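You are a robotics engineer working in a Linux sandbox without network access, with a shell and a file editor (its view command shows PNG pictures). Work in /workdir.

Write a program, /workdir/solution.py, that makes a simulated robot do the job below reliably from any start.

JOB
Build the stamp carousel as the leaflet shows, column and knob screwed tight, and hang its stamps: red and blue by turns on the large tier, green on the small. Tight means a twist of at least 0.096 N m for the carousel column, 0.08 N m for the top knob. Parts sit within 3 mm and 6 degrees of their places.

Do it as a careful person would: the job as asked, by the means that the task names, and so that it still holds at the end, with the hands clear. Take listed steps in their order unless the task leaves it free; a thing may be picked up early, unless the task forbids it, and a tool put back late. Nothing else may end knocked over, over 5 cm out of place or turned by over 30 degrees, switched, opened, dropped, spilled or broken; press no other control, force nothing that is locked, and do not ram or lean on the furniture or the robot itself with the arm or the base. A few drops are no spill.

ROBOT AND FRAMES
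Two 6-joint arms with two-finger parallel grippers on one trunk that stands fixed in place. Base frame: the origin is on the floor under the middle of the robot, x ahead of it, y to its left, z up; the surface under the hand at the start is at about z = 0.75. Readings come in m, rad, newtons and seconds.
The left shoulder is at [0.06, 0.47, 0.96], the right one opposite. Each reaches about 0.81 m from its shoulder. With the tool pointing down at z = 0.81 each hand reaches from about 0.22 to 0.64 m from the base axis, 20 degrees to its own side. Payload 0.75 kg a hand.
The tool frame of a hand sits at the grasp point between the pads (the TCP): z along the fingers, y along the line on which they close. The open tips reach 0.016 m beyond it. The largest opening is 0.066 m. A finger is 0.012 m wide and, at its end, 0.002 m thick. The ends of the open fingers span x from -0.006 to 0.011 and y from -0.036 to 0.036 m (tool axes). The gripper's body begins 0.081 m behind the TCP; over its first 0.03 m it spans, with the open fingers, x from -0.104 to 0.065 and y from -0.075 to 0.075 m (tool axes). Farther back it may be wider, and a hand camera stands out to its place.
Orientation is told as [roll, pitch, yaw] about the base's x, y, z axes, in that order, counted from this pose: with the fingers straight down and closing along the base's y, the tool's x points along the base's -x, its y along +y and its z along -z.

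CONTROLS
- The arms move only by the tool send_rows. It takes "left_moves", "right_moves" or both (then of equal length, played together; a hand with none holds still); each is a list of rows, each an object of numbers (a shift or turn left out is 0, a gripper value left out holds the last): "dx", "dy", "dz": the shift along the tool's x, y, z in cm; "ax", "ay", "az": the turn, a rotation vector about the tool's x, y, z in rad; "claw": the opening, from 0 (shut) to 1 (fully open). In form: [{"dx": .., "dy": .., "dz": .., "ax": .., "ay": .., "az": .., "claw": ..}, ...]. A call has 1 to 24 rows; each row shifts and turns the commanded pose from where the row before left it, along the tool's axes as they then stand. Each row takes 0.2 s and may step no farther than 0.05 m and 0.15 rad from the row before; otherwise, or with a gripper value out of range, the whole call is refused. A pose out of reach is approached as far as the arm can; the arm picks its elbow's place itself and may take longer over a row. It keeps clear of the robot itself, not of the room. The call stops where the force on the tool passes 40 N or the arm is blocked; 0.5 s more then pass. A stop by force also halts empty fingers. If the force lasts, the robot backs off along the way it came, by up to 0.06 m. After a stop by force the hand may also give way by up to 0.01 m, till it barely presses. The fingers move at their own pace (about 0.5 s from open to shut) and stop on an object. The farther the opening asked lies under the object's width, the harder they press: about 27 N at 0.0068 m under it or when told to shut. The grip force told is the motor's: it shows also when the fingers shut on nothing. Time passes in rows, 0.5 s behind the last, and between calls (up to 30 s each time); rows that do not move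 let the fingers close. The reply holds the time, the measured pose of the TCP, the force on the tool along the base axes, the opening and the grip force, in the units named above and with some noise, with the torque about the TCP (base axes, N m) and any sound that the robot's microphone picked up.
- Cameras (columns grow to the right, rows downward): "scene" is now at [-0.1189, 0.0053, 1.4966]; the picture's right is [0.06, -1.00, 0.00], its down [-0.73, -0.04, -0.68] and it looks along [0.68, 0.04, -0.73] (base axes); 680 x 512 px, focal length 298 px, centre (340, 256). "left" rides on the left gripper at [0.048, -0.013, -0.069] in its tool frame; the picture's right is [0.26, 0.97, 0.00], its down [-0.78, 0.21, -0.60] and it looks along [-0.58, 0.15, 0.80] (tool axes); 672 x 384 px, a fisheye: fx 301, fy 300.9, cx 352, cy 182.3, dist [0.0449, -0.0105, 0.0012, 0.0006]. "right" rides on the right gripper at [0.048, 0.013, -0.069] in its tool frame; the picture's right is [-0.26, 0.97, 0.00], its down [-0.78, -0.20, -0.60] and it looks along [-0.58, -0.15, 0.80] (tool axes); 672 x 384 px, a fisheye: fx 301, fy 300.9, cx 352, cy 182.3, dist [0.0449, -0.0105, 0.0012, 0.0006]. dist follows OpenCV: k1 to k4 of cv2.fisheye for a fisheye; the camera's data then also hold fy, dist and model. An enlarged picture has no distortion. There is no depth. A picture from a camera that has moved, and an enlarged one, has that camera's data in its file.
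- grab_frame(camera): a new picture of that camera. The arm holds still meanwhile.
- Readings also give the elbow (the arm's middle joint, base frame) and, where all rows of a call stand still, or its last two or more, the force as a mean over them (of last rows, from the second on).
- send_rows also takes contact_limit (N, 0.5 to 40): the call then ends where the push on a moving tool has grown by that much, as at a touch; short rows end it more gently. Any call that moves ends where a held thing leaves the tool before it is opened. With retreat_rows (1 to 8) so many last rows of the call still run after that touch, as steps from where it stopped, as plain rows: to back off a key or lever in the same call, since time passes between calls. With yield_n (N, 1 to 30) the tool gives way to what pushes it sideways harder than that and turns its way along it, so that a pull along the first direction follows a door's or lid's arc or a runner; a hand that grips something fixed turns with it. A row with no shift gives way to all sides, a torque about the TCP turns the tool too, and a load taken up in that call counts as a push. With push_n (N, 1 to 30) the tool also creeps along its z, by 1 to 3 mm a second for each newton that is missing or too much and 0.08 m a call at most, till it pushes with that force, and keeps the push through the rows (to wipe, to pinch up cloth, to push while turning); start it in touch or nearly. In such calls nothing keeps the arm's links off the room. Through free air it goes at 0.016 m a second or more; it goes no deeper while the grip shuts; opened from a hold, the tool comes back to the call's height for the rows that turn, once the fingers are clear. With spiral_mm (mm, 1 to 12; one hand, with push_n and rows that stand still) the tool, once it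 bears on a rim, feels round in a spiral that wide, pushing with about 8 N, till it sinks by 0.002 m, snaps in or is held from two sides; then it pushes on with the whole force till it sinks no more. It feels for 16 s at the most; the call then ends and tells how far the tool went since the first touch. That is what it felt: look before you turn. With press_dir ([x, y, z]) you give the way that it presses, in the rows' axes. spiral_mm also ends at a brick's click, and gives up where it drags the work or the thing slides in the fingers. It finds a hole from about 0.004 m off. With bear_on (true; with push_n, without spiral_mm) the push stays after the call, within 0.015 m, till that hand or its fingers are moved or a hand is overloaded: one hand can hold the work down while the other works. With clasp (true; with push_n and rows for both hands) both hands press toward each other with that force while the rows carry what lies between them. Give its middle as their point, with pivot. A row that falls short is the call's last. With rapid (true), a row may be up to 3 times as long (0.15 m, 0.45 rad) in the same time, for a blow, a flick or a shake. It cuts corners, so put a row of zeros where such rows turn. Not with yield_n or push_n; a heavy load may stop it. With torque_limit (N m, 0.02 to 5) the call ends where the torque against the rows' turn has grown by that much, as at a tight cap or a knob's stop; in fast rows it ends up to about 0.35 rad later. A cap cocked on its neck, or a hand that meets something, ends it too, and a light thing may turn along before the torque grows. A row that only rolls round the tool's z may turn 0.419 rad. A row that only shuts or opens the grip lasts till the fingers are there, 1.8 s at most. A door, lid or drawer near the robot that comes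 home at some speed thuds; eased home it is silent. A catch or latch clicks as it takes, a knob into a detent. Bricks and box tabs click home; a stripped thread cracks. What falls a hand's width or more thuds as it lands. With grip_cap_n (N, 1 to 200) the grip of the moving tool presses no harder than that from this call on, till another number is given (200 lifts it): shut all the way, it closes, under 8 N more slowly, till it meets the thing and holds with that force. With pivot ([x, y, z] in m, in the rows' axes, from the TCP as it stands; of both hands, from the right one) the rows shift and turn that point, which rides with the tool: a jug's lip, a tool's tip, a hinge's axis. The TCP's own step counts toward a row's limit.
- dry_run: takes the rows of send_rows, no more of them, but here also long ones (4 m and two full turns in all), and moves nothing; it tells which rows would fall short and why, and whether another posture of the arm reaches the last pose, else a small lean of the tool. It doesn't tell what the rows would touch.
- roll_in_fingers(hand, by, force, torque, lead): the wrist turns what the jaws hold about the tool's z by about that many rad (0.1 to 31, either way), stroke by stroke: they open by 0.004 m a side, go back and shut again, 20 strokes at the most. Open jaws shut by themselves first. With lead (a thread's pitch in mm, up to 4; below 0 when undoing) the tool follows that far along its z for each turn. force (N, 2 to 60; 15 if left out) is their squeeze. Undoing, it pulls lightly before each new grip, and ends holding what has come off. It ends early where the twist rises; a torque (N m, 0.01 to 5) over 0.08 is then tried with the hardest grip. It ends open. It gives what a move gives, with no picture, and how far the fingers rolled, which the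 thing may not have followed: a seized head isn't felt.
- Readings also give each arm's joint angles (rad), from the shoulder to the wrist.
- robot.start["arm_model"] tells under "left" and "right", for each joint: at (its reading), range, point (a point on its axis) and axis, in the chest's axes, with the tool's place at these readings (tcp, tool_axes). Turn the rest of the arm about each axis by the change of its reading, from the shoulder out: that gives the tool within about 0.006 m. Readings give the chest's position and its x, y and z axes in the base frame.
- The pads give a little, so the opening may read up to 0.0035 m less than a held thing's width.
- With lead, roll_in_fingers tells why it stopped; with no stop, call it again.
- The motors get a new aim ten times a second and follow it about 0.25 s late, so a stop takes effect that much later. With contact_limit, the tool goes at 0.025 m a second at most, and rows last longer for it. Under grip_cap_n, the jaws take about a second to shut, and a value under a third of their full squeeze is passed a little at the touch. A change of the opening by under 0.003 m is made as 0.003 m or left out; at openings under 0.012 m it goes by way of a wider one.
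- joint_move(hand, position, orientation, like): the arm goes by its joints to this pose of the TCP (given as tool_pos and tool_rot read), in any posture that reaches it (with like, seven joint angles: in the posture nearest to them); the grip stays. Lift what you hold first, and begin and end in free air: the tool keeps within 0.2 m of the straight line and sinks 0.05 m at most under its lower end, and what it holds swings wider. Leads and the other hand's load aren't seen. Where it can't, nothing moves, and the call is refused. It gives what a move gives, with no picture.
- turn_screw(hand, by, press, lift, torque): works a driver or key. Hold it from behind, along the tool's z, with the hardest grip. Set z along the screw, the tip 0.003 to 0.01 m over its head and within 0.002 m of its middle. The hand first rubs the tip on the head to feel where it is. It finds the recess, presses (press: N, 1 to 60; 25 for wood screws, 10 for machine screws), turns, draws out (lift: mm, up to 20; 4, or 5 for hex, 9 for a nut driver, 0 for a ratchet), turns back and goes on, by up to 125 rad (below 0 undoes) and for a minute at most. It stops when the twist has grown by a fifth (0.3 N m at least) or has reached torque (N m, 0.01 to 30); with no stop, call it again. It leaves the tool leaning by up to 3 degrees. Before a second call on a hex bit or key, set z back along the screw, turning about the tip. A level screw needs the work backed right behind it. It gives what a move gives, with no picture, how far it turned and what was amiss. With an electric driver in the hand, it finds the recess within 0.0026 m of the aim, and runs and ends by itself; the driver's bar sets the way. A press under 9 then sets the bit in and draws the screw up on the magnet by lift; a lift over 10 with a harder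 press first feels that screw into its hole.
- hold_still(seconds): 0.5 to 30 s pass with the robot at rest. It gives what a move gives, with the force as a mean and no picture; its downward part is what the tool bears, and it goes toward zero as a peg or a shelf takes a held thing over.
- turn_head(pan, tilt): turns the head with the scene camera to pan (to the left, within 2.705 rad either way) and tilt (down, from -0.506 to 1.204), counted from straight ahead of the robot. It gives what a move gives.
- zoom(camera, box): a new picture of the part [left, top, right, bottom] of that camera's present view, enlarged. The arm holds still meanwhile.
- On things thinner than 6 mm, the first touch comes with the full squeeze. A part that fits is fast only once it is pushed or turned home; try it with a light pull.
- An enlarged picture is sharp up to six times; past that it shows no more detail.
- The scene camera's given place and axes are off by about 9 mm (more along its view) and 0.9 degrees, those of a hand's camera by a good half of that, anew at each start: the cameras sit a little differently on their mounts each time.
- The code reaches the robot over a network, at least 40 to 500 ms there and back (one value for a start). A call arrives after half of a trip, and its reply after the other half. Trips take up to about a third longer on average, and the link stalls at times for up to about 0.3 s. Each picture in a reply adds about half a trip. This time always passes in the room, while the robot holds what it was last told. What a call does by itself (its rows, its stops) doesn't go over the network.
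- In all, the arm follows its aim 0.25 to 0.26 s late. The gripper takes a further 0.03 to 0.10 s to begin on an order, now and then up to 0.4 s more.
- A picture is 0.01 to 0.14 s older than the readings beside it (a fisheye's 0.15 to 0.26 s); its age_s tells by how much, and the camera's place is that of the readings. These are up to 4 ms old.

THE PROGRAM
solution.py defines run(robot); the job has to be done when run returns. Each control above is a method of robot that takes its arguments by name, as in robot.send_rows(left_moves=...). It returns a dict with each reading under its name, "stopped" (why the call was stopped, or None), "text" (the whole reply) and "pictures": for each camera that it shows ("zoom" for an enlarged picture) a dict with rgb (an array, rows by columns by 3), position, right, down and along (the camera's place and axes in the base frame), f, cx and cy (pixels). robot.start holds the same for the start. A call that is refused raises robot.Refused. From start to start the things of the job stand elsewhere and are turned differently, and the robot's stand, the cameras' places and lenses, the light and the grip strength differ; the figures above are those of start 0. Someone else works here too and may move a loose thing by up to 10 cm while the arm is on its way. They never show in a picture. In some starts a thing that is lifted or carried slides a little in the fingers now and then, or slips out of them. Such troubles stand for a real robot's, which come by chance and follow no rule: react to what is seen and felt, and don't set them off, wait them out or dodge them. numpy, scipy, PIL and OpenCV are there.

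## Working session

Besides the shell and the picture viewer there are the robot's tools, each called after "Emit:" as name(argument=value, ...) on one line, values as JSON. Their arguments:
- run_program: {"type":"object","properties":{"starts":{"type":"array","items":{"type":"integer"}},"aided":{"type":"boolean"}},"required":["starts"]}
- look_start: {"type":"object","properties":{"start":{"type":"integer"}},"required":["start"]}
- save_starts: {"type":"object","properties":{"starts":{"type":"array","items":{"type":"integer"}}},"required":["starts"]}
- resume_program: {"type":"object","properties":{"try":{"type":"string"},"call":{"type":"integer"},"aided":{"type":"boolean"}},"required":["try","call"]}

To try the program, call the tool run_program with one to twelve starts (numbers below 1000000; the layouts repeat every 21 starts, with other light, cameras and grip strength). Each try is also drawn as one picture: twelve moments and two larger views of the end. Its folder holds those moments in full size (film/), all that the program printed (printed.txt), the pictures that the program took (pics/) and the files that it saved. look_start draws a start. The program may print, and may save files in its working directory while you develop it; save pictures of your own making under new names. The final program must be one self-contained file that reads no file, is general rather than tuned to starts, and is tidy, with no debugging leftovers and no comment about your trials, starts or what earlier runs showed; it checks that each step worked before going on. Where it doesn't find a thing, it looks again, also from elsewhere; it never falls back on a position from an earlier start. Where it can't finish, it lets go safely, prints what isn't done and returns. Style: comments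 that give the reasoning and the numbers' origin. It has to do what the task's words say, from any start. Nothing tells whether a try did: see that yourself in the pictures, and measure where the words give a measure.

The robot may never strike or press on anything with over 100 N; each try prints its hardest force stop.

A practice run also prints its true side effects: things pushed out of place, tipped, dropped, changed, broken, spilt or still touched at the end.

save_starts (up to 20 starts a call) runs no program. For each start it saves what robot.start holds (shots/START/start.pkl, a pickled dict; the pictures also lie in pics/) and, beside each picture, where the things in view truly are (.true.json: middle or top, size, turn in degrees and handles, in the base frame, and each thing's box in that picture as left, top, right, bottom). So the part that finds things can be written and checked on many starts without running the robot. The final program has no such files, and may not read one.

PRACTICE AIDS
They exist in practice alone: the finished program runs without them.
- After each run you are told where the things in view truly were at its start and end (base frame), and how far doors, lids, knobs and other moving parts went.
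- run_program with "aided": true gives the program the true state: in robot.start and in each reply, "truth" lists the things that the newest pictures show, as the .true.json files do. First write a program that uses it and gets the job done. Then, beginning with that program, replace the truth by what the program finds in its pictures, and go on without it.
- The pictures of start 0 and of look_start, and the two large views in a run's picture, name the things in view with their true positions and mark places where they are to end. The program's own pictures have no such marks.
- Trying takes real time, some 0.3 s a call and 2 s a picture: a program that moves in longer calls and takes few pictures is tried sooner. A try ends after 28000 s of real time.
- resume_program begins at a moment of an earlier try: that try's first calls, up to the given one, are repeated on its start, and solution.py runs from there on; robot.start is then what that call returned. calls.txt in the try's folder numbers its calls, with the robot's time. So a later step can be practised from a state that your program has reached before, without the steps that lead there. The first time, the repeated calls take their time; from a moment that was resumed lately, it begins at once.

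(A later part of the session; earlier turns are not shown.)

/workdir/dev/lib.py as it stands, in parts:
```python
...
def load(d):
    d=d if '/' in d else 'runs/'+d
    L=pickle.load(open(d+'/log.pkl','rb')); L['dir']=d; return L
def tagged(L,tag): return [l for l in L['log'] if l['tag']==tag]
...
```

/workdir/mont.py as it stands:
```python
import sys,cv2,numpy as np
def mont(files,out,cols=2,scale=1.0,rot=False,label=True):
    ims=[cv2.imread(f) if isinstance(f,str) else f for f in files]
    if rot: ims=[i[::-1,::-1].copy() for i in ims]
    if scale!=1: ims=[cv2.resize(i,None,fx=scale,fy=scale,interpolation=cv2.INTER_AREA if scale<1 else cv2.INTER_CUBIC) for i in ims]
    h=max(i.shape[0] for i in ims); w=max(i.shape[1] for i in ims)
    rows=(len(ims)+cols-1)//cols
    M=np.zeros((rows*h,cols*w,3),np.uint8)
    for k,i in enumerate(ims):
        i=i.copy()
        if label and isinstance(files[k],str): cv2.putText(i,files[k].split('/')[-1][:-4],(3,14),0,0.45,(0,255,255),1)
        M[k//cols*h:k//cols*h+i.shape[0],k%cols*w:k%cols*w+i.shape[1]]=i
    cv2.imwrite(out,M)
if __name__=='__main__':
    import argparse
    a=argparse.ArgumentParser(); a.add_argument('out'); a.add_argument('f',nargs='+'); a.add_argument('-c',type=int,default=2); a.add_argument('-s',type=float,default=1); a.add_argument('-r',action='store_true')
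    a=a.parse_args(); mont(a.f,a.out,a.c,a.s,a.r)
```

Emit:
run_program(starts=[12,2,3,0,5,7])

```text
start 12: the program ran to its end; ended at 1788 s after 603 calls; force stops 0; side effects: none; picture: runs/018_start12/film.png
truly, at the start (base frame, m): brass bush middle [0.433, 0.115, 0.767], turned 84.0 degrees; brass bush middle [0.29, 0.215, 0.767], turned -90.0 degrees; spacer sleeve middle [0.494, 0.453, 0.775], turned 11.0 degrees; large tier middle [0.301, 0.35, 0.771], turned -68.0 degrees; small tier middle [0.411, 0.238, 0.77], turned -45.0 degrees; red round stamp middle [0.309, -0.1, 0.795], turned -90.0 degrees; blue round stamp middle [0.243, -0.042, 0.795], turned -90.0 degrees; red round stamp middle [0.36, -0.168, 0.795], turned -23.0 degrees; blue round stamp middle [0.345, -0.295, 0.762], turned 179.0 degrees; red round stamp middle [0.219, -0.236, 0.795], turned -77.0 degrees; blue round stamp middle [0.375, -0.1, 0.795], turned -90.0 degrees; red round stamp middle [0.261, -0.114, 0.795], turned 176.0 degrees; blue round stamp middle [0.311, -0.145, 0.795], turned 106.0 degrees; green round stamp middle [0.375, -0.042, 0.795], turned -90.0 degrees; green round stamp middle [0.254, -0.189, 0.795], turned -17.0 degrees; green round stamp middle [0.412, -0.21, 0.795], turned -12.0 degrees
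truly, at the end (base frame, m): brass bush middle [0.325, 0.101, 0.923], turned 91.0 degrees; spacer sleeve middle [0.325, 0.101, 0.876], turned -81.0 degrees; large tier middle [0.325, 0.101, 0.841], turned -53.0 degrees; small tier middle [0.325, 0.101, 0.909], turned -39.0 degrees; red round stamp middle [0.335, -0.073, 0.795], turned 134.0 degrees; blue round stamp middle [0.243, -0.042, 0.795], turned -90.0 degrees; red round stamp middle [0.36, -0.168, 0.795], turned -23.0 degrees; blue round stamp middle [0.345, -0.295, 0.762], turned 179.0 degrees; red round stamp middle [0.219, -0.236, 0.795], turned -77.0 degrees; blue round stamp middle [0.236, 0.01, 0.795], turned 149.0 degrees; red round stamp middle [0.261, -0.114, 0.795], turned 176.0 degrees; blue round stamp middle [0.311, -0.145, 0.795], turned 106.0 degrees; green round stamp middle [0.395, 0.252, 0.795], turned 179.0 degrees; green round stamp middle [0.254, -0.189, 0.795], turned -17.0 degrees; green round stamp middle [0.412, -0.21, 0.795], turned -12.0 degrees; green round stamp middle [0.437, 0.291, 0.795], turned -141.0 degrees
Mishap: the left arm was stopped on its way.
Mishap: neither hand gets at the knob.
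Mishap: neither hand gets at the knob.
Mishap: neither hand gets at the knob.
Mishap: neither hand gets at the knob.
Not done: fit the knob; hang a red stamp; hang a red stamp; hang a red stamp; hang a red stamp; hang a blue stamp; hang a blue stamp; hang a blue stamp; hang a blue stamp; hang a green stamp; hang a green stamp; hang a green stamp; hang a green stamp.

start 2: the program ran to its end; ended at 1059 s after 476 calls; force stops 0; side effects: none; picture: runs/018_start2/film.png
truly, at the start (base frame, m): brass bush middle [0.294, 0.278, 0.759], turned 92.0 degrees; brass bush middle [0.39, 0.315, 0.767], turned -90.0 degrees; spacer sleeve middle [0.538, 0.589, 0.775], turned 88.0 degrees; large tier middle [0.401, 0.45, 0.771], turned -68.0 degrees; small tier middle [0.511, 0.338, 0.77], turned -45.0 degrees; red round stamp middle [0.409, 0.0, 0.795], turned -90.0 degrees; blue round stamp middle [0.32, 0.044, 0.795], turned 136.0 degrees; red round stamp middle [0.504, -0.068, 0.795], turned -115.0 degrees; blue round stamp middle [0.443, -0.167, 0.783], turned -119.0 degrees; red round stamp middle [0.322, -0.102, 0.795], turned -90.0 degrees; blue round stamp middle [0.475, 0.0, 0.795], turned -90.0 degrees; red round stamp middle [0.348, -0.007, 0.795], turned 17.0 degrees; blue round stamp middle [0.432, -0.085, 0.795], turned 176.0 degrees; green round stamp middle [0.512, 0.048, 0.795], turned -136.0 degrees; green round stamp middle [0.311, -0.058, 0.795], turned 155.0 degrees; green round stamp middle [0.518, -0.125, 0.795], turned -159.0 degrees
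truly, at the end (base frame, m): brass bush middle [0.426, 0.2, 0.923], turned -128.0 degrees; spacer sleeve middle [0.426, 0.2, 0.876], turned 40.0 degrees; large tier middle [0.426, 0.2, 0.841], turned -121.0 degrees; small tier middle [0.426, 0.2, 0.909], turned -14.0 degrees; red round stamp middle [0.409, 0.0, 0.795], turned -90.0 degrees; blue round stamp middle [0.32, 0.044, 0.795], turned 136.0 degrees; red round stamp middle [0.504, -0.068, 0.795], turned -115.0 degrees; blue round stamp middle [0.443, -0.167, 0.783], turned -119.0 degrees; red round stamp middle [0.322, -0.102, 0.795], turned -90.0 degrees; blue round stamp middle [0.475, 0.0, 0.795], turned -90.0 degrees; red round stamp middle [0.348, -0.007, 0.795], turned 17.0 degrees; blue round stamp middle [0.432, -0.085, 0.795], turned 176.0 degrees; green round stamp middle [0.512, 0.048, 0.795], turned -136.0 degrees; green round stamp middle [0.311, -0.058, 0.795], turned 154.0 degrees; green round stamp middle [0.518, -0.125, 0.795], turned -159.0 degrees; green round stamp middle [0.401, 0.043, 0.795], turned 155.0 degrees
Mishap: the knob isn't where it was.
Mishap: the knob isn't where it was.
Mishap: the knob isn't where it was.
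Mishap: the knob isn't to be seen in the fingers.
Mishap: the knob isn't where it was.
Not done: fit the knob; hang a red stamp; hang a red stamp; hang a red stamp; hang a red stamp; hang a blue stamp; hang a blue stamp; hang a blue stamp; hang a blue stamp; hang a green stamp; hang a green stamp; hang a green stamp; hang a green stamp.

start 3: the program ran to its end; ended at 1705 s after 585 calls; force stops 0; side effects: none; picture: runs/018_start3/film.png
truly, at the start (base frame, m): brass bush middle [0.272, 0.18, 0.767], turned 123.0 degrees; brass bush middle [0.34, 0.265, 0.767], turned -90.0 degrees; spacer sleeve middle [0.494, 0.524, 0.757], turned 2.0 degrees; large tier middle [0.351, 0.4, 0.771], turned -68.0 degrees; small tier middle [0.461, 0.288, 0.77], turned -45.0 degrees; red round stamp middle [0.333, -0.051, 0.795], turned 150.0 degrees; blue round stamp middle [0.269, 0.017, 0.795], turned 38.0 degrees; red round stamp middle [0.425, -0.108, 0.795], turned -90.0 degrees; blue round stamp middle [0.395, -0.213, 0.783], turned 68.0 degrees; red round stamp middle [0.28, -0.245, 0.783], turned 176.0 degrees; blue round stamp middle [0.469, -0.086, 0.795], turned -177.0 degrees; red round stamp middle [0.282, -0.051, 0.795], turned -12.0 degrees; blue round stamp middle [0.337, -0.108, 0.795], turned -59.0 degrees; green round stamp middle [0.411, -0.026, 0.795], turned -56.0 degrees; green round stamp middle [0.258, -0.153, 0.795], turned 100.0 degrees; green round stamp middle [0.468, -0.189, 0.795], turned -85.0 degrees
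truly, at the end (base frame, m): brass bush middle [0.373, 0.151, 0.827], turned 125.0 degrees; brass bush middle [0.34, 0.265, 0.767], turned -90.0 degrees; spacer sleeve middle [0.494, 0.524, 0.757], turned 2.0 degrees; large tier middle [0.372, 0.152, 0.841], turned -38.0 degrees; small tier middle [0.405, 0.341, 0.77], turned -173.0 degrees; red round stamp middle [0.333, -0.051, 0.795], turned 150.0 degrees; blue round stamp middle [0.269, 0.017, 0.795], turned 38.0 degrees; red round stamp middle [0.425, -0.108, 0.795], turned -90.0 degrees; blue round stamp middle [0.395, -0.213, 0.783], turned 68.0 degrees; red round stamp middle [0.28, -0.245, 0.783], turned 176.0 degrees; blue round stamp middle [0.469, -0.086, 0.795], turned -177.0 degrees; red round stamp middle [0.282, -0.051, 0.795], turned -12.0 degrees; blue round stamp middle [0.337, -0.108, 0.795], turned -59.0 degrees; green round stamp middle [0.411, -0.026, 0.795], turned -56.0 degrees; green round stamp middle [0.258, -0.153, 0.795], turned 100.0 degrees; green round stamp middle [0.468, -0.189, 0.795], turned -85.0 degrees
Mishap: the left arm was stopped on its way.
Mishap: neither hand gets at the sleeve.
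Mishap: the left arm was stopped on its way.
Mishap: neither hand gets at the sleeve.
Mishap: neither hand gets at the sleeve.
Mishap: neither hand gets at the sleeve.
Not done: fit the sleeve; fit the small tier; fit the bush; fit the knob; hang a red stamp; hang a red stamp; hang a red stamp; hang a red stamp; hang a blue stamp; hang a blue stamp; hang a blue stamp; hang a blue stamp; hang a green stamp; hang a green stamp; hang a green stamp; hang a green stamp.

start 0: the program ran to its end; ended at 1330 s after 650 calls; force stops 0; side effects: none; picture: runs/018_start0/film.png
truly, at the start (base frame, m): brass bush middle [0.319, 0.189, 0.767], turned -80.0 degrees; brass bush middle [0.39, 0.265, 0.767], turned -90.0 degrees; spacer sleeve middle [0.54, 0.4, 0.787], turned -90.0 degrees; large tier middle [0.401, 0.4, 0.771], turned -68.0 degrees; small tier middle [0.511, 0.288, 0.77], turned -45.0 degrees; red round stamp middle [0.409, -0.05, 0.795], turned -90.0 degrees; blue round stamp middle [0.361, 0.005, 0.795], turned 112.0 degrees; red round stamp middle [0.455, -0.097, 0.795], turned 135.0 degrees; blue round stamp middle [0.395, -0.181, 0.795], turned -170.0 degrees; red round stamp middle [0.351, -0.253, 0.783], turned 72.0 degrees; blue round stamp middle [0.511, -0.067, 0.795], turned -143.0 degrees; red round stamp middle [0.343, -0.05, 0.795], turned -90.0 degrees; blue round stamp middle [0.406, -0.124, 0.795], turned -93.0 degrees; green round stamp middle [0.475, 0.008, 0.795], turned -90.0 degrees; green round stamp middle [0.343, -0.108, 0.795], turned -90.0 degrees; green round stamp middle [0.501, -0.255, 0.762], turned 5.0 degrees
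truly, at the end (base frame, m): brass bush middle [0.429, 0.153, 0.923], turned 110.0 degrees; spacer sleeve middle [0.429, 0.153, 0.876], turned -179.0 degrees; large tier middle [0.43, 0.153, 0.841], turned 97.0 degrees; small tier middle [0.429, 0.153, 0.909], turned 155.0 degrees; red round stamp middle [0.409, -0.05, 0.795], turned -90.0 degrees; blue round stamp middle [0.361, 0.005, 0.795], turned 112.0 degrees; red round stamp middle [0.455, -0.097, 0.795], turned 135.0 degrees; blue round stamp middle [0.395, -0.181, 0.795], turned -170.0 degrees; red round stamp middle [0.351, -0.253, 0.783], turned 72.0 degrees; blue round stamp middle [0.511, -0.067, 0.795], turned -143.0 degrees; red round stamp middle [0.343, -0.05, 0.795], turned -90.0 degrees; blue round stamp middle [0.406, -0.124, 0.795], turned -93.0 degrees; green round stamp middle [0.475, 0.008, 0.795], turned -90.0 degrees; green round stamp middle [0.343, -0.108, 0.795], turned -90.0 degrees; green round stamp middle [0.501, -0.255, 0.762], turned 5.0 degrees; green round stamp middle [0.409, 0.008, 0.795], turned -90.0 degrees
Mishap: the left arm was stopped on its way.
Mishap: the left arm finds no way.
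Mishap: the left arm finds no way.
Mishap: the knob isn't on its seat.
Mishap: the knob doesn't catch on its thread.
Mishap: the knob doesn't catch on its thread.
Mishap: the knob isn't where it was.
Mishap: the knob isn't where it was.
Not done: fit the knob; hang a red stamp; hang a red stamp; hang a red stamp; hang a red stamp; hang a blue stamp; hang a blue stamp; hang a blue stamp; hang a blue stamp; hang a green stamp; hang a green stamp; hang a green stamp; hang a green stamp.

start 5: the program ran to its end; ended at 1713 s after 771 calls; force stops 0; side effects: none; picture: runs/018_start5/film.png
truly, at the start (base frame, m): brass bush middle [0.316, 0.105, 0.767], turned 109.0 degrees; brass bush middle [0.39, 0.115, 0.767], turned -90.0 degrees; spacer sleeve middle [0.54, 0.25, 0.787], turned -90.0 degrees; large tier middle [0.401, 0.25, 0.771], turned -68.0 degrees; small tier middle [0.511, 0.138, 0.77], turned -45.0 degrees; red round stamp middle [0.409, -0.2, 0.795], turned -90.0 degrees; blue round stamp middle [0.343, -0.142, 0.795], turned -90.0 degrees; red round stamp middle [0.523, -0.247, 0.795], turned 141.0 degrees; blue round stamp middle [0.36, -0.37, 0.783], turned -51.0 degrees; red round stamp middle [0.311, -0.4, 0.783], turned 164.0 degrees; blue round stamp middle [0.475, -0.2, 0.795], turned -90.0 degrees; red round stamp middle [0.343, -0.2, 0.795], turned -90.0 degrees; blue round stamp middle [0.387, -0.287, 0.795], turned 135.0 degrees; green round stamp middle [0.475, -0.142, 0.795], turned -90.0 degrees; green round stamp middle [0.324, -0.26, 0.795], turned -85.0 degrees; green round stamp middle [0.524, -0.387, 0.783], turned -13.0 degrees
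truly, at the end (base frame, m): brass bush middle [0.424, 0.016, 0.923], turned -26.0 degrees; spacer sleeve middle [0.423, 0.016, 0.876], turned -177.0 degrees; large tier middle [0.424, 0.016, 0.841], turned -79.0 degrees; small tier middle [0.424, 0.016, 0.909], turned 101.0 degrees; red round stamp middle [0.438, -0.052, 0.821], turned -125.0 degrees; blue round stamp middle [0.366, 0.056, 0.821], turned -94.0 degrees; red round stamp middle [0.355, 0.003, 0.821], turned 152.0 degrees; blue round stamp middle [0.385, -0.042, 0.821], turned -115.0 degrees; red round stamp middle [0.411, 0.085, 0.821], turned -66.0 degrees; blue round stamp middle [0.461, 0.074, 0.821], turned 48.0 degrees; red round stamp middle [0.493, 0.029, 0.821], turned -82.0 degrees; blue round stamp middle [0.481, -0.023, 0.821], turned 175.0 degrees; green round stamp middle [0.467, 0.024, 0.89], turned 62.0 degrees; green round stamp middle [0.381, 0.008, 0.89], turned 144.0 degrees; green round stamp middle [0.433, -0.027, 0.89], turned 148.0 degrees; green round stamp middle [0.416, 0.058, 0.89], turned 57.0 degrees
Mishap: the carousel isn't as it was.
The carousel is built and hung.

start 7: the program ran to its end; ended at 2230 s after 841 calls; force stops 0; side effects: none; picture: runs/018_start7/film.png
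truly, at the start (base frame, m): brass bush middle [0.458, 0.115, 0.767], turned 137.0 degrees; brass bush middle [0.29, 0.215, 0.767], turned -90.0 degrees; spacer sleeve middle [0.453, 0.457, 0.775], turned -2.0 degrees; large tier middle [0.301, 0.35, 0.771], turned -68.0 degrees; small tier middle [0.411, 0.238, 0.77], turned -45.0 degrees; red round stamp middle [0.329, -0.11, 0.795], turned 142.0 degrees; blue round stamp middle [0.243, -0.042, 0.795], turned -90.0 degrees; red round stamp middle [0.393, -0.149, 0.795], turned -3.0 degrees; blue round stamp middle [0.275, -0.293, 0.783], turned -130.0 degrees; red round stamp middle [0.243, -0.216, 0.795], turned -90.0 degrees; blue round stamp middle [0.405, -0.096, 0.795], turned -44.0 degrees; red round stamp middle [0.243, -0.1, 0.795], turned -90.0 degrees; blue round stamp middle [0.309, -0.158, 0.795], turned -90.0 degrees; green round stamp middle [0.375, -0.042, 0.795], turned -90.0 degrees; green round stamp middle [0.212, -0.143, 0.795], turned -16.0 degrees; green round stamp middle [0.395, -0.274, 0.783], turned 97.0 degrees
truly, at the end (base frame, m): brass bush middle [0.323, 0.102, 0.923], turned 86.0 degrees; spacer sleeve middle [0.323, 0.101, 0.876], turned 156.0 degrees; large tier middle [0.323, 0.102, 0.841], turned 106.0 degrees; small tier middle [0.323, 0.102, 0.909], turned 15.0 degrees; red round stamp middle [0.256, 0.084, 0.821], turned 94.0 degrees; blue round stamp middle [0.384, 0.067, 0.821], turned 41.0 degrees; red round stamp middle [0.304, 0.169, 0.821], turned -44.0 degrees; blue round stamp middle [0.289, 0.042, 0.821], turned -7.0 degrees; red round stamp middle [0.391, 0.122, 0.821], turned 153.0 degrees; blue round stamp middle [0.358, 0.162, 0.821], turned -162.0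 degrees; red round stamp middle [0.344, 0.034, 0.821], turned -102.0 degrees; blue round stamp middle [0.262, 0.135, 0.821], turned -103.0 degrees; green round stamp middle [0.312, 0.144, 0.89], turned -4.0 degrees; green round stamp middle [0.335, 0.06, 0.89], turned -84.0 degrees; green round stamp middle [0.281, 0.091, 0.89], turned 138.0 degrees; green round stamp middle [0.366, 0.114, 0.89], turned -6.0 degrees
Mishap: the large tier isn't to be seen.
Mishap: the small tier isn't to be seen.
Mishap: the small tier isn't to be seen.
Mishap: the small tier isn't to be seen.
The carousel is built and hung.
```

```bash
cd /workdir && python3 dev/r.py 018_start12 | grep -v -E "stroke |stack " | cut -c1-210 | tail -n +1 | grep -E "TROUBLE|reloc|found|gone|lookout|plan|STATE|hex" 
```

```text
c9 t6 found large tier [-29. 250.   9.] 0.89 
c9 t6 found small tier [ 81. 138.   8.] 0.89 
c9 t6 found column [111. 313.  74.] 0.76 
c9 t6 found red stamp [ -21. -200.   33.] 0.92 
c9 t6 found red stamp [ -69. -214.   33.] 0.92 
c9 t6 found red stamp [  30. -268.   33.] 0.83 
c9 t6 found red stamp [-111. -337.   33.] 0.83 
c9 t6 found blue stamp [ -87. -142.   33.] 0.91 
c9 t6 found blue stamp [ -19. -245.   33.] 0.89 
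c9 t6 found blue stamp [  45. -200.   33.] 0.87 
c9 t6 found green stamp [ -44. -131.   33.] 0.92 
c9 t6 found green stamp [ -76. -289.   33.] 0.91 
c9 t6 found green stamp [  82. -310.   33.] 0.90 
c9 t6 found green stamp [  45. -142.   33.] 0.89 
c9 t6 found knob [ 120. -108.   11.] 0.89 
c9 t6 found bush [-40. 115.   5.] 0.96 
c9 t6 found bush [103.  15.   5.] 0.95 
c9 t6 found blue stamp [  16. -395.   -0.] 0.76 lying
c52 t128 lookout left [-50.   0. 220.] cells 31 for ['sleeve']
c54 t134 lookout left [-50. 300. 130.] cells 30 for ['sleeve']
c56 t140 lookout left [-50.   0. 220.] cells 26 for ['sleeve']
c59 t152 lookout right [  50. -400.  130.] cells 27 for ['sleeve']
c61 t157 lookout right [ -50. -100.  130.] cells 36 for ['sleeve']
c63 t163 lookout right [ -50. -100.  130.] cells 32 for ['sleeve']
c65 t170 lookout right [ -50. -500.  130.] cells 27 for ['sleeve']
c68 t180 lookout left [-50. 300. 130.] cells 30 for ['sleeve']
c69 t180 found sleeve [162. 353.  13.] 0.84 
c69 t180 STATE stock69
c69 t180 relocating bush to [ 85. 210.   5.] with left lean 0.00 cost 1.2 later 1.0
c81 t233 plan column left 1.6 lean -0
c115 t302 STATE step1s
c195 t499 hex gap 21.4 idle [0.14 0.09 0.09] twists [0.09 0.18 0.17]
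c199 t503 STATE step1
c199 t503 plan bush left 2.3 lean 20
c221 t539 STATE step2
c221 t539 plan large tier left 2.0 lean 30
c246 t597 STATE step3
c246 t597 plan sleeve left 1.1 lean -0
c272 t644 STATE step4
c272 t644 plan small tier left 0.9 lean -0
c299 t696 STATE step5
c299 t696 plan bush left 1.7 lean -10
c331 t764 STATE step6
c331 t764 plan knob left 2.7 lean -10
c341 t787 TROUBLE Trouble('the left arm was stopped on its way')['step', 'build', 'catch_thread', 'line_up', 'carry', 'travel', 'follow']
c351 t819 lookout right [  50. -200.  220.] cells 24 for ['knob']
c352 t819 found knob [ 69. -69.  14.] 0.75 lying
c352 t819 STATE stock352
c352 t819 plan knob None inf 
c352 t819 relocating green stamp to [ 105. -150.   33.] with right lean 0.35 cost 1.2 later 1.1
c366 t873 plan knob None inf 
c366 t873 relocating green stamp to [ 105. -150.   33.] with right lean 0.52 cost 1.2 later 1.1
c377 t919 plan knob None inf 
c377 t919 relocating green stamp to [ 105. -150.   33.] with right lean 0.63 cost 1.3 later 1.2
c388 t965 plan knob None inf 
c388 t965 relocating green stamp to [ 65. 150.  33.] with left lean 0.52 cost 1.3 later 1.2
c403 t1035 TROUBLE Trouble('neither hand gets at the knob')['step', 'build', 'catch_thread', 'prepare']
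c410 t1044 gone knob [ 69. -69.  14.] 0.41
c413 t1060 lookout right [  50. -200.  220.] cells 24 for ['knob']
c415 t1065 lookout right [ -50. -200.  130.] cells 34 for ['knob']
c416 t1065 found knob [ 68. -68.  14.] 0.77 lying
c416 t1065 STATE stock416
c416 t1065 plan knob None inf 
c416 t1065 relocating green stamp to [105. 190.  33.] with left lean 0.35 cost 1.4 later 1.2
c431 t1132 plan knob None inf 
c431 t1132 relocating blue stamp to [ 105. -110.   33.] with right lean 0.35 cost 1.2 later 1.1
c444 t1190 plan knob None inf 
c444 t1190 relocating blue stamp to [  65. -150.   33.] with right lean 0.52 cost 1.3 later 1.2
c456 t1238 plan knob None inf 
c456 t1238 relocating blue stamp to [  65. -150.   33.] with right lean 0.17 cost 1.3 later 1.3
c467 t1286 TROUBLE Trouble('neither hand gets at the knob')['step', 'build', 'catch_thread', 'prepare']
c474 t1294 STATE stock474
c474 t1294 plan knob None inf 
c474 t1294 relocating blue stamp to [  65. -150.   33.] with right lean 0.63 cost 1.3 later 1.3
c488 t1354 plan knob None inf 
c488 t1354 relocating blue stamp to [-95. -90.  33.] with left lean 0.52 cost 1.3 later 1.3
c505 t1422 plan knob None inf 
c505 t1422 relocating red stamp to [  85. -130.   33.] with right lean 0.35 cost 1.3 later 1.1
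c521 t1487 plan knob None inf 
c521 t1487 relocating red stamp to [105. -90.  33.] with right lean 0.52 cost 1.2 later 1.2
c533 t1537 TROUBLE Trouble('neither hand gets at the knob')['step', 'build', 'catch_thread', 'prepare']
c541 t1546 STATE stock541
c541 t1546 plan knob None inf 
c541 t1546 relocating red stamp to [  85. -210.   33.] with right lean 0.63 cost 1.5 later 1.3
c555 t1607 plan knob None inf 
c555 t1607 relocating red stamp to [  65. -190.   33.] with right lean 0.17 cost 1.3 later 1.3
c568 t1658 plan knob None inf 
c568 t1658 relocating red stamp to [  65. -190.   33.] with left lean 0.52 cost 1.2 later 1.3
c584 t1721 plan knob None inf 
c584 t1721 relocating red stamp to [   5. -170.   33.] with left lean 0.63 cost 1.4 later 1.4
c601 t1779 TROUBLE Trouble('neither hand gets at the knob')['step', 'build', 'catch_thread', 'prepare']
```

View /workdir/runs/018_start12/film.png

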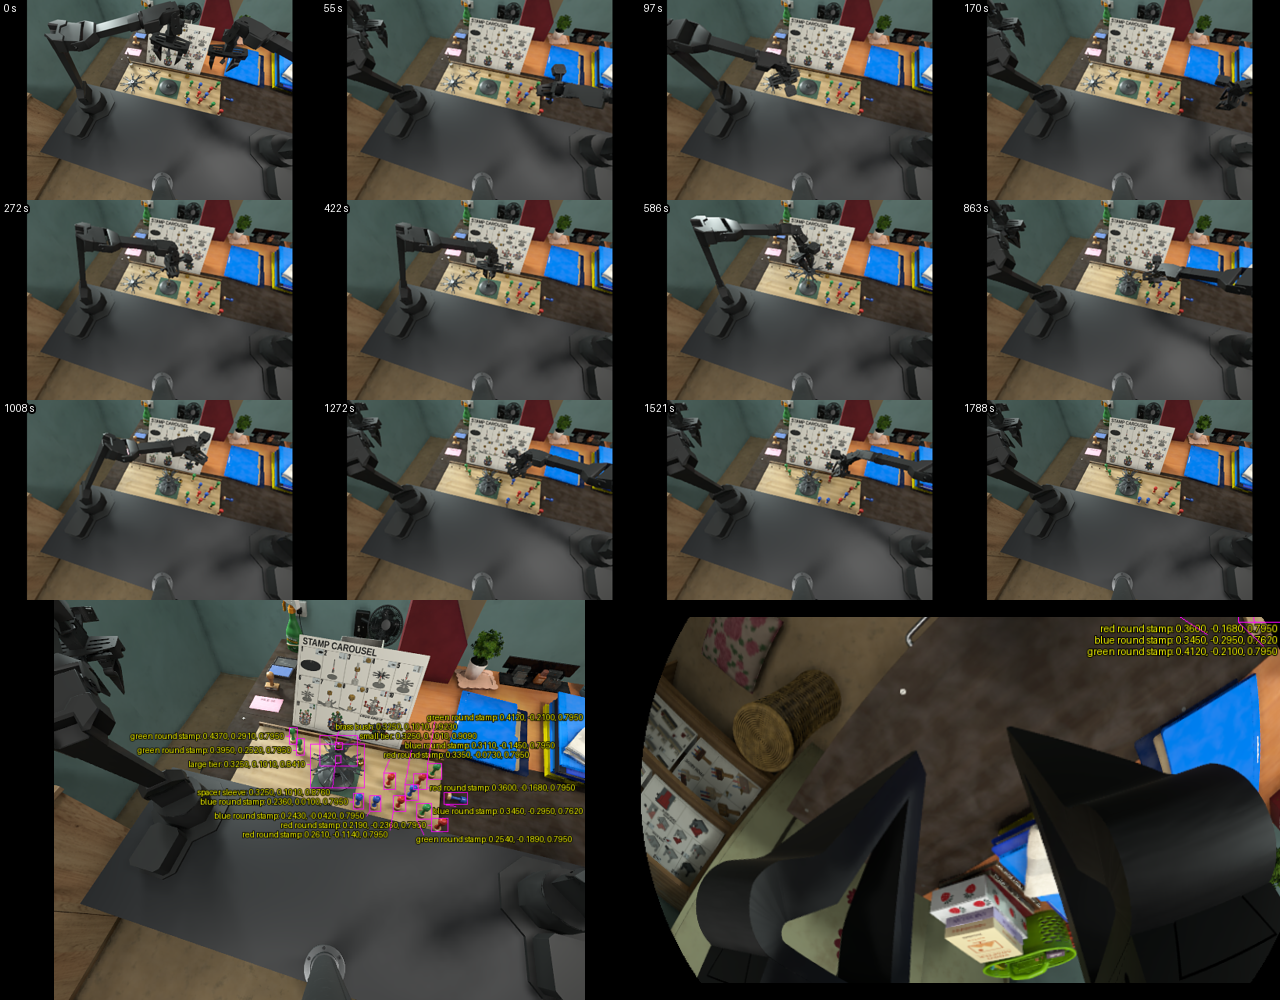

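```bash
cd /workdir && python3 dev/r.py 018_start12 331 352 | cut -c1-200; python3 - <<'EOF'
exec(open('/workdir/dev/lib.py').read())
for run in ('018_start12','018_start3','018_start0','018_start2','018_start5','018_start7'):
    L=load(run)
    for c in tagged(L,'call'):
        r=c['reply']
        extra=[x for x in r.get('text','').split('\n') if not x.startswith(('t:','left_','right_','chest','head pan','left joints','right joints'))]
        if r.get('stopped') or any('heard' in x or 'sound' in x or 'thud' in x for x in extra): print(run,c['call'],f"{c['t']:.0f}",r.get('stopped'),[x[:150] for x in extra])
EOF
```

```text
c331 t764 STATE step6
c331 t764 plan knob left 2.7 lean -10
c333 t771 resting knob 0.76 1.00 grip [ 120.1 -109.5   16.1] d [-0.3 -1.5  0.1] rot [0. 0. 0.]
c338 t780 gripped knob gap 28.6 miss [ 0.1 -0.9 -1.4]
c340 t782 held knob 0.78 0.95 grip [ 1.5  0.4 12.1] d [-0.1  0.4 -0.4] rot [ 0.1 -0.2  0. ]
c341 t787 TROUBLE Trouble('the left arm was stopped on its way')['step', 'build', 'catch_thread', 'line_up', 'carry', 'travel', 'follow']
c349 t803 stack 0.80 0.66 [-4.8  1.4  0. ]
c349 t803 resting large tier 0.80 0.92 grip [-4.7  1.3 81.9] d [ 0.  -0.5 -0.1] rot [-0.   0.  -0.1]
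c349 t803 resting small tier 0.85 0.93 grip [ -4.3   1.4 149.9] d [ 0.4 -0.4 -0.1] rot [-0.  -0.  -0.1]
c349 t803 resting knob 0.37 1.00 grip [ -4.7   1.7 186.2] d [-0.  -0.1 -0.1] rot [0. 0. 0.]
c351 t819 lookout right [  50. -200.  220.] cells 24 for ['knob']
c352 t819 found knob [ 69. -69.  14.] 0.75 lying
c352 t819 STATE stock352
c352 t819 plan knob None inf 
c352 t819 relocating green stamp to [ 105. -150.   33.] with right lean 0.35 cost 1.2 later 1.1
018_start12 341 787 stopped in row 7 (left hand): the held thing left the tool; the commanded pose is now the measured one ['stopped in row 7 (left hand): the held thing left the tool; the commanded pose is now the measured one']
018_start3 271 626 stopped in row 6 (left hand): the held thing left the tool; the commanded pose is now the measured one ['stopped in row 6 (left hand): the held thing left the tool; the commanded pose is now the measured one']
018_start3 406 1077 stopped in row 5 (left hand): the held thing left the tool; the commanded pose is now the measured one ['stopped in row 5 (left hand): the held thing left the tool; the commanded pose is now the measured one']
018_start0 279 616 stopped in row 8 (left hand): the held thing left the tool; the commanded pose is now the measured one ['stopped in row 8 (left hand): the held thing left the tool; the commanded pose is now the measured one']
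```

View /tmp/a.png

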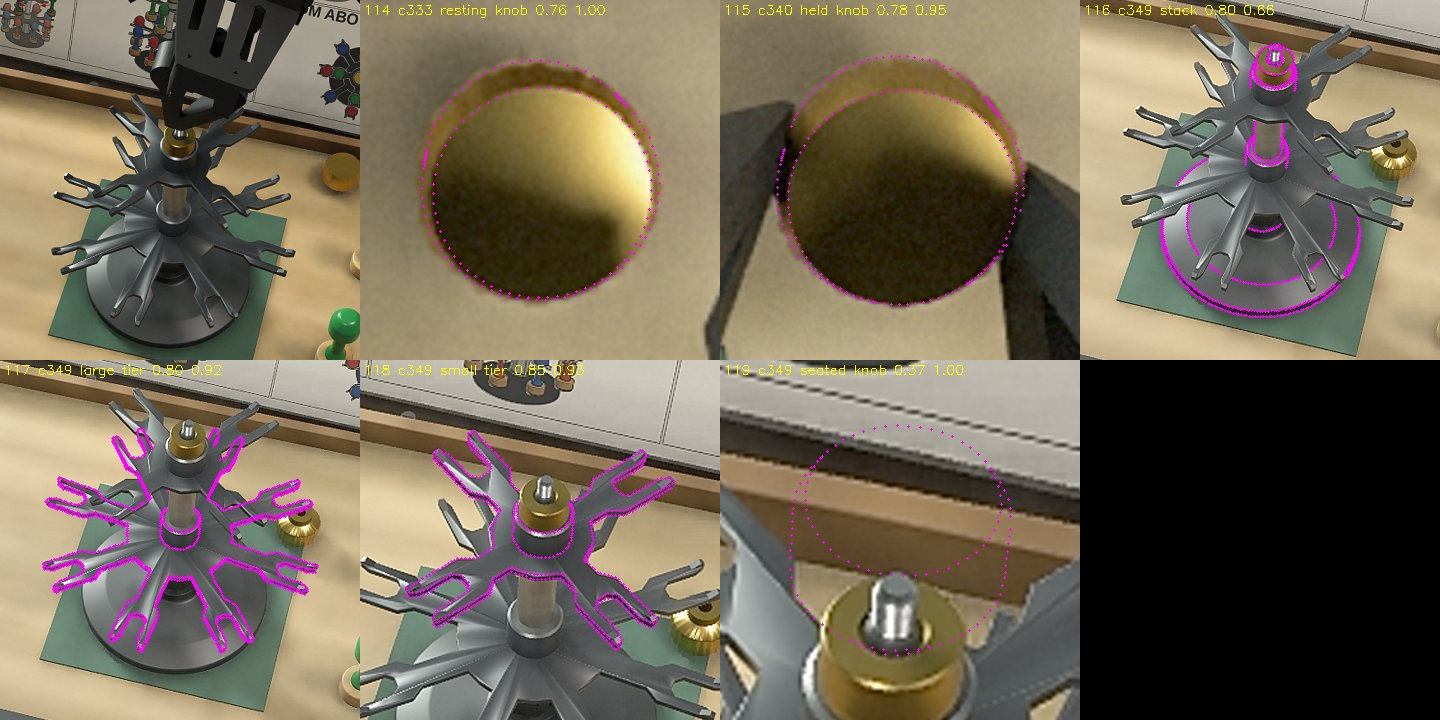

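```bash
cd /workdir && python3 dev/r.py 018_start0 262 660 | grep -v -E "stroke [0-9]|stack |lookout|tier 0" | cut -c1-190 | head -90; python3 dev/r.py 018_start0 262 360 >/dev/null
```

```text
c265 t591 sink 17 r2.5 [-0.1 -0.7  0.2]
c267 t596 lowered [-0.  3. 92.] tilt [-0.  -0.1] f [ 0.7 -0.8 -0.2] tq [0.06, 0.05, 0.02] gap 14.8  
c270 t599 resting sleeve 0.85 0.70 grip [  0.5   2.4 124.2] d [ 0.  -0.  -0.8] rot [0. 0. 0.]
c271 t599 STATE step4
c271 t599 plan small tier left 0.9 lean -0
c276 t609 gripped small tier gap 21.8 miss [-0.3  1.4 -1.5]
c279 t616 TROUBLE Trouble('the left arm was stopped on its way')['step', 'build', 'thread', 'line_up', 'carry', 'travel', 'follow']
c285 t622 found small tier [  2. 133.   8.] 0.87 
c286 t622 STATE stock286
c286 t622 plan small tier left 1.1 lean -10
c290 t638 gripped small tier gap 21.8 miss [ 0.   0.2 -0.4]
c292 t639 TROUBLE Trouble('the left arm finds no way')['step', 'build', 'thread', 'line_up', 'carry', 'travel']
c304 t658 STATE stock304
c304 t658 plan small tier left 1.2 lean 10
c310 t673 gripped small tier gap 21.8 miss [-0.2  0.5 -0.1]
c325 t700 lowered [  0.6   2.5 142.4] tilt [-0. -0.] f [-1.4  1.6  1.7] tq [0.14, 0.17, 0.0] gap 21.8  
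c329 t703 STATE step5
c329 t703 plan bush left 1.8 lean -10
c332 t713 resting bush 0.77 1.00 grip [-111.2   38.9    7.5] d [-0.4 -0.2  0. ] rot [0. 0. 0.]
c334 t717 gripped bush gap 17.9 miss [-1.3  0.5 -1.2]
c336 t719 held bush SLID 0.91 0.83 grip [ 1.1 -0.2 10.6] d [ 1.1 -0.2 -1.6] rot [-0.7 -2.5 -0.1]
c336 t719 TROUBLE Trouble('the left arm finds no way')['step', 'build', 'thread', 'line_up', 'carry', 'travel']
c339 t730 held bush 0.89 0.79 grip [ 1.  -0.1 10.8] d [-0.1  0.1  0.2] rot [-0.   0.2 -0. ]
c349 t742 STATE stock349
c349 t742 plan bush left 1.1 lean -0
c351 t750 resting bush 0.89 1.00 grip [-14.8 169.7   7.5] d [ 0.2 -0.3 -0. ] rot [0. 0. 0.]
c353 t754 gripped bush gap 17.6 miss [ 0.1 -0.3 -1.2]
c355 t755 held bush 0.85 0.77 grip [ 1.4  0.2 12.3] d [0.2 0.2 0.1] rot [-0.1 -0.3  0. ]
c357 t760 held bush 0.84 0.72 grip [ 1.4  0.3 15.4] d [0.  0.1 3.2] rot [-0.  -0.7 -0. ]
c359 t762 held bush 0.82 0.73 grip [ 1.4  0.2 15.5] d [-0.  -0.1  0. ] rot [-0.  -0.1 -0. ]
c367 t774 lowered [  0.5   2.2 159.3] tilt [-0.1  0.2] f [-2.8  2.  -1.5] tq [-0.07, -0.06, -0.02] gap 17.6  
c370 t777 resting bush 0.85 0.88 grip [  0.1   2.8 163.9] d [-0.1  0.4  0.4] rot [0. 0. 0.]
c371 t777 STATE step6
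c371 t777 plan knob left 1.7 lean -10
c373 t783 resting knob 0.84 1.00 grip [-95.8 130.5  16.1] d [-0.8  0.5  0.1] rot [0. 0. 0.]
c375 t787 gripped knob gap 28.8 miss [ 0.6  0.1 -0.5]
c377 t789 held knob 0.81 0.96 grip [ 0.3  0.2 10.9] d [-0.5  0.2 -0.4] rot [-0.1 -0.7 -0. ]
c379 t794 held knob 0.77 0.96 grip [ 0.7  0.1 10.3] d [ 0.3 -0.1 -0.6] rot [-0.   0.1 -0. ]
c381 t796 held knob 0.81 0.96 grip [ 0.7  0.2 10.2] d [ 0.  0. -0.] rot [0. 0. 0.]
c386 t808 first stroke [ -1.1   2.5 174.1] tilt [-0.3  0.4] f [ 2.5 -3.   2.5] tq [0.04, 0.12, 0.02] gap 28.8  
c387 t809 pulled [ -1.5   2.3 176.4] tilt [-0.3  0.4] f [ 4.6 -3.6  0.5] tq [0.08, 0.07, 0.0] gap 28.8  
c390 t812 resting knob 0.34 1.00 grip [ -0.6   2.7 187.4] d [-0.   0.  -1.6] rot [0. 0. 0.]
c390 t812 TROUBLE Trouble("the knob isn't on its seat")['step', 'build', 'catch_thread', 'check_seat', 'lose']
c396 t819 found knob [  70. -103.   11.] 0.76 
c397 t819 STATE stock397
c397 t819 plan knob left 4.0 lean 10
c400 t831 resting knob 0.55 1.00 grip [ 75.4 -98.7  16.1] d [5.4 4.1 0.1] rot [0. 0. 0.]
c408 t844 gripped knob gap 29.4 miss [ 0.4  0.6 -0.5]
c410 t846 held knob 0.59 0.95 grip [-0.4 -0.2 11.8] d [-2.7 -0.2  0.4] rot [ 0.1 -1.  -0. ]
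c413 t856 held knob 0.60 0.94 grip [-0.5 -0.3 11.5] d [-0.  -0.1 -0.3] rot [ 0.   0.1 -0. ]
c415 t858 held knob 0.56 0.93 grip [-0.5 -0.3 11.8] d [-0.   0.   0.4] rot [-0.  -0.1  0. ]
c420 t869 first stroke [ -0.7   3.9 171.8] tilt [-0.  -0.1] f [-2.1  1.9 -2.3] tq [-0.03, -0.1, -0.05] gap 29.4  
c421 t871 pulled [  0.4   3.8 177.1] tilt [-0.2 -0.1] f [ 1.3 -0.8 -0.5] tq [0.0, -0.05, -0.02] gap 29.4  
c424 t876 held knob SLID 0.70 0.95 grip [-0.2 -0.2 11.7] d [ 0.3  0.  -0.1] rot [ -0.9 -10.    0.2]
c426 t880 held knob 0.62 0.94 grip [-0.3 -0.2 13.1] d [-0.1  0.1  1.4] rot [0.  1.5 0. ]
c433 t894 first stroke [ -1.8   0.5 173. ] tilt [-0.   0.2] f [-1.1  0.6 -0.4] tq [0.12, 0.06, 0.02] gap 29.4  
c434 t895 pulled [ -0.6  -0.4 179.9] tilt [-0.3  0.5] f [ 2.8 -2.1 -0.2] tq [0.08, 0.05, -0.05] gap 29.4  
c437 t901 held knob 0.64 0.95 grip [-0.2 -0.2 11.6] d [ 0.1 -0.  -1.5] rot [-0.  -1.6 -0. ]
c439 t904 held knob 0.64 0.94 grip [-0.2 -0.1 15.1] d [-0.1  0.1  3.5] rot [0.  1.7 0. ]
c446 t918 first stroke [ -2.6   2.9 174.6] tilt [-0.   0.2] f [-1.6  1.7 -0.7] tq [0.01, -0.06, 0.03] gap 29.4  
c447 t920 pulled [ -2.6   3.2 180.6] tilt [-0.2  0.3] f [ 1.  -0.1 -2.2] tq [-0.02, -0.03, 0.02] gap 29.4  
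c450 t926 held knob 0.73 0.94 grip [-0.2 -0.2 13.6] d [ 0.  -0.  -1.5] rot [-0.  -1.7 -0. ]
c452 t929 held knob 0.65 0.92 grip [-0.3 -0.1 15.2] d [-0.   0.   1.5] rot [0.  1.8 0. ]
c456 t938 first stroke [  1.4  -0.6 172.9] tilt [0.1 0.2] f [ 0.6  0.3 -0.5] tq [0.05, 0.03, -0.02] gap 29.4  
c457 t940 pulled [  2.5  -1.3 177.8] tilt [0.  0.3] f [ 0.   0.2 -1.7] tq [-0.06, -0.04, 0.0] gap 29.4  
c460 t946 held knob 0.71 0.95 grip [-0.2 -0.1 13.5] d [ 0.1  0.  -1.6] rot [-0.  -1.9 -0. ]
c462 t949 held knob 0.64 0.94 grip [-0.3 -0.1 15.1] d [-0.1  0.   1.5] rot [-0.   1.3  0. ]
c465 t957 first stroke [ -2.2   4.1 173.8] tilt [0.  0.2] f [-2.   2.2 -1.3] tq [0.0, -0.01, 0.04] gap 29.4  
c466 t959 pulled [ -2.1   4.1 180.6] tilt [-0.1  0.2] f [ 1.3 -1.8 -0.5] tq [0.06, 0.06, -0.02] gap 29.4  
c469 t965 held knob 0.70 0.95 grip [-0.2 -0.1 13.6] d [ 0.1 -0.  -1.5] rot [-0.  -1.6 -0. ]
c471 t968 held knob 0.66 0.94 grip [-0.3 -0.1 15.2] d [-0.1  0.   1.6] rot [0.  1.9 0. ]
c474 t976 first stroke [ -0.9   1.5 173.2] tilt [-0.   0.2] f [-1.8  2.1 -0.2] tq [-0.09, -0.04, 0.03] gap 29.4  
c475 t978 pulled [  0.    1.5 179. ] tilt [-0.3  0.4] f [ 2.  -0.8 -0.7] tq [-0.04, -0.05, 0.01] gap 29.4  
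c478 t984 held knob 0.71 0.94 grip [-0.3 -0.1 14. ] d [ 0.   0.  -1.2] rot [-0.  -1.4 -0. ]
c480 t987 held knob 0.67 0.93 grip [-0.3 -0.1 15.2] d [-0.  -0.1  1.2] rot [0.  1.2 0. ]
c483 t995 first stroke [  1.7   1.9 171.7] tilt [0.1 0.1] f [-2.   1.9 -0.8] tq [0.02, -0.02, -0.01] gap 29.4  
c484 t997 pulled [  2.6   1.  176.3] tilt [-0.2  0.4] f [ 1.9 -1.5 -0.4] tq [0.03, 0.04, -0.01] gap 29.4  
c487 t1003 held knob 0.68 0.94 grip [-0.2 -0.2 13.5] d [ 0.1 -0.1 -1.7] rot [-0.  -1.6 -0. ]
c489 t1006 held knob 0.65 0.94 grip [-0.3 -0.1 15.2] d [-0.1  0.2  1.7] rot [0.  1.6 0. ]
c492 t1014 first stroke [ -3.6   2.5 172.7] tilt [-0.1  0.4] f [-2.8  1.2 -0.9] tq [0.02, -0.04, -0.01] gap 29.4  
c493 t1016 pulled [ -2.4   1.9 177.4] tilt [-0.4  0.6] f [ 3.1 -2.4 -0.1] tq [0.02, 0.0, -0.01] gap 29.4  
c496 t1022 held knob 0.69 0.94 grip [-0.2 -0.2 13.6] d [ 0.1 -0.1 -1.5] rot [-0.  -1.4 -0. ]
c498 t1025 held knob 0.66 0.94 grip [-0.2 -0.1 15.2] d [-0.1  0.1  1.5] rot [0.  1.4 0. ]
c503 t1036 first stroke [ -0.4  -0.1 172.4] tilt [-0.   0.1] f [-2.7  2.8 -0.6] tq [-0.09, -0.03, 0.01] gap 29.4  
c504 t1037 pulled [ -0.2   0.6 176.5] tilt [-0.1 -0.2] f [ 0.9 -0.1 -1.2] tq [-0.04, 0.0, 0.01] gap 29.4  
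c505 t1039 TROUBLE Trouble("the knob doesn't catch on its thread")['step', 'build', 'catch_thread']
c507 t1043 held knob 0.68 0.95 grip [-0.3 -0.1 14.2] d [-0.  0. -1.] rot [-0.  -1.7 -0. ]
c516 t1055 gone knob [-55. 150.  11.] 0.42
c516 t1055 found knob [-59. 148.  11.] 0.74 
c517 t1055 STATE stock517
```

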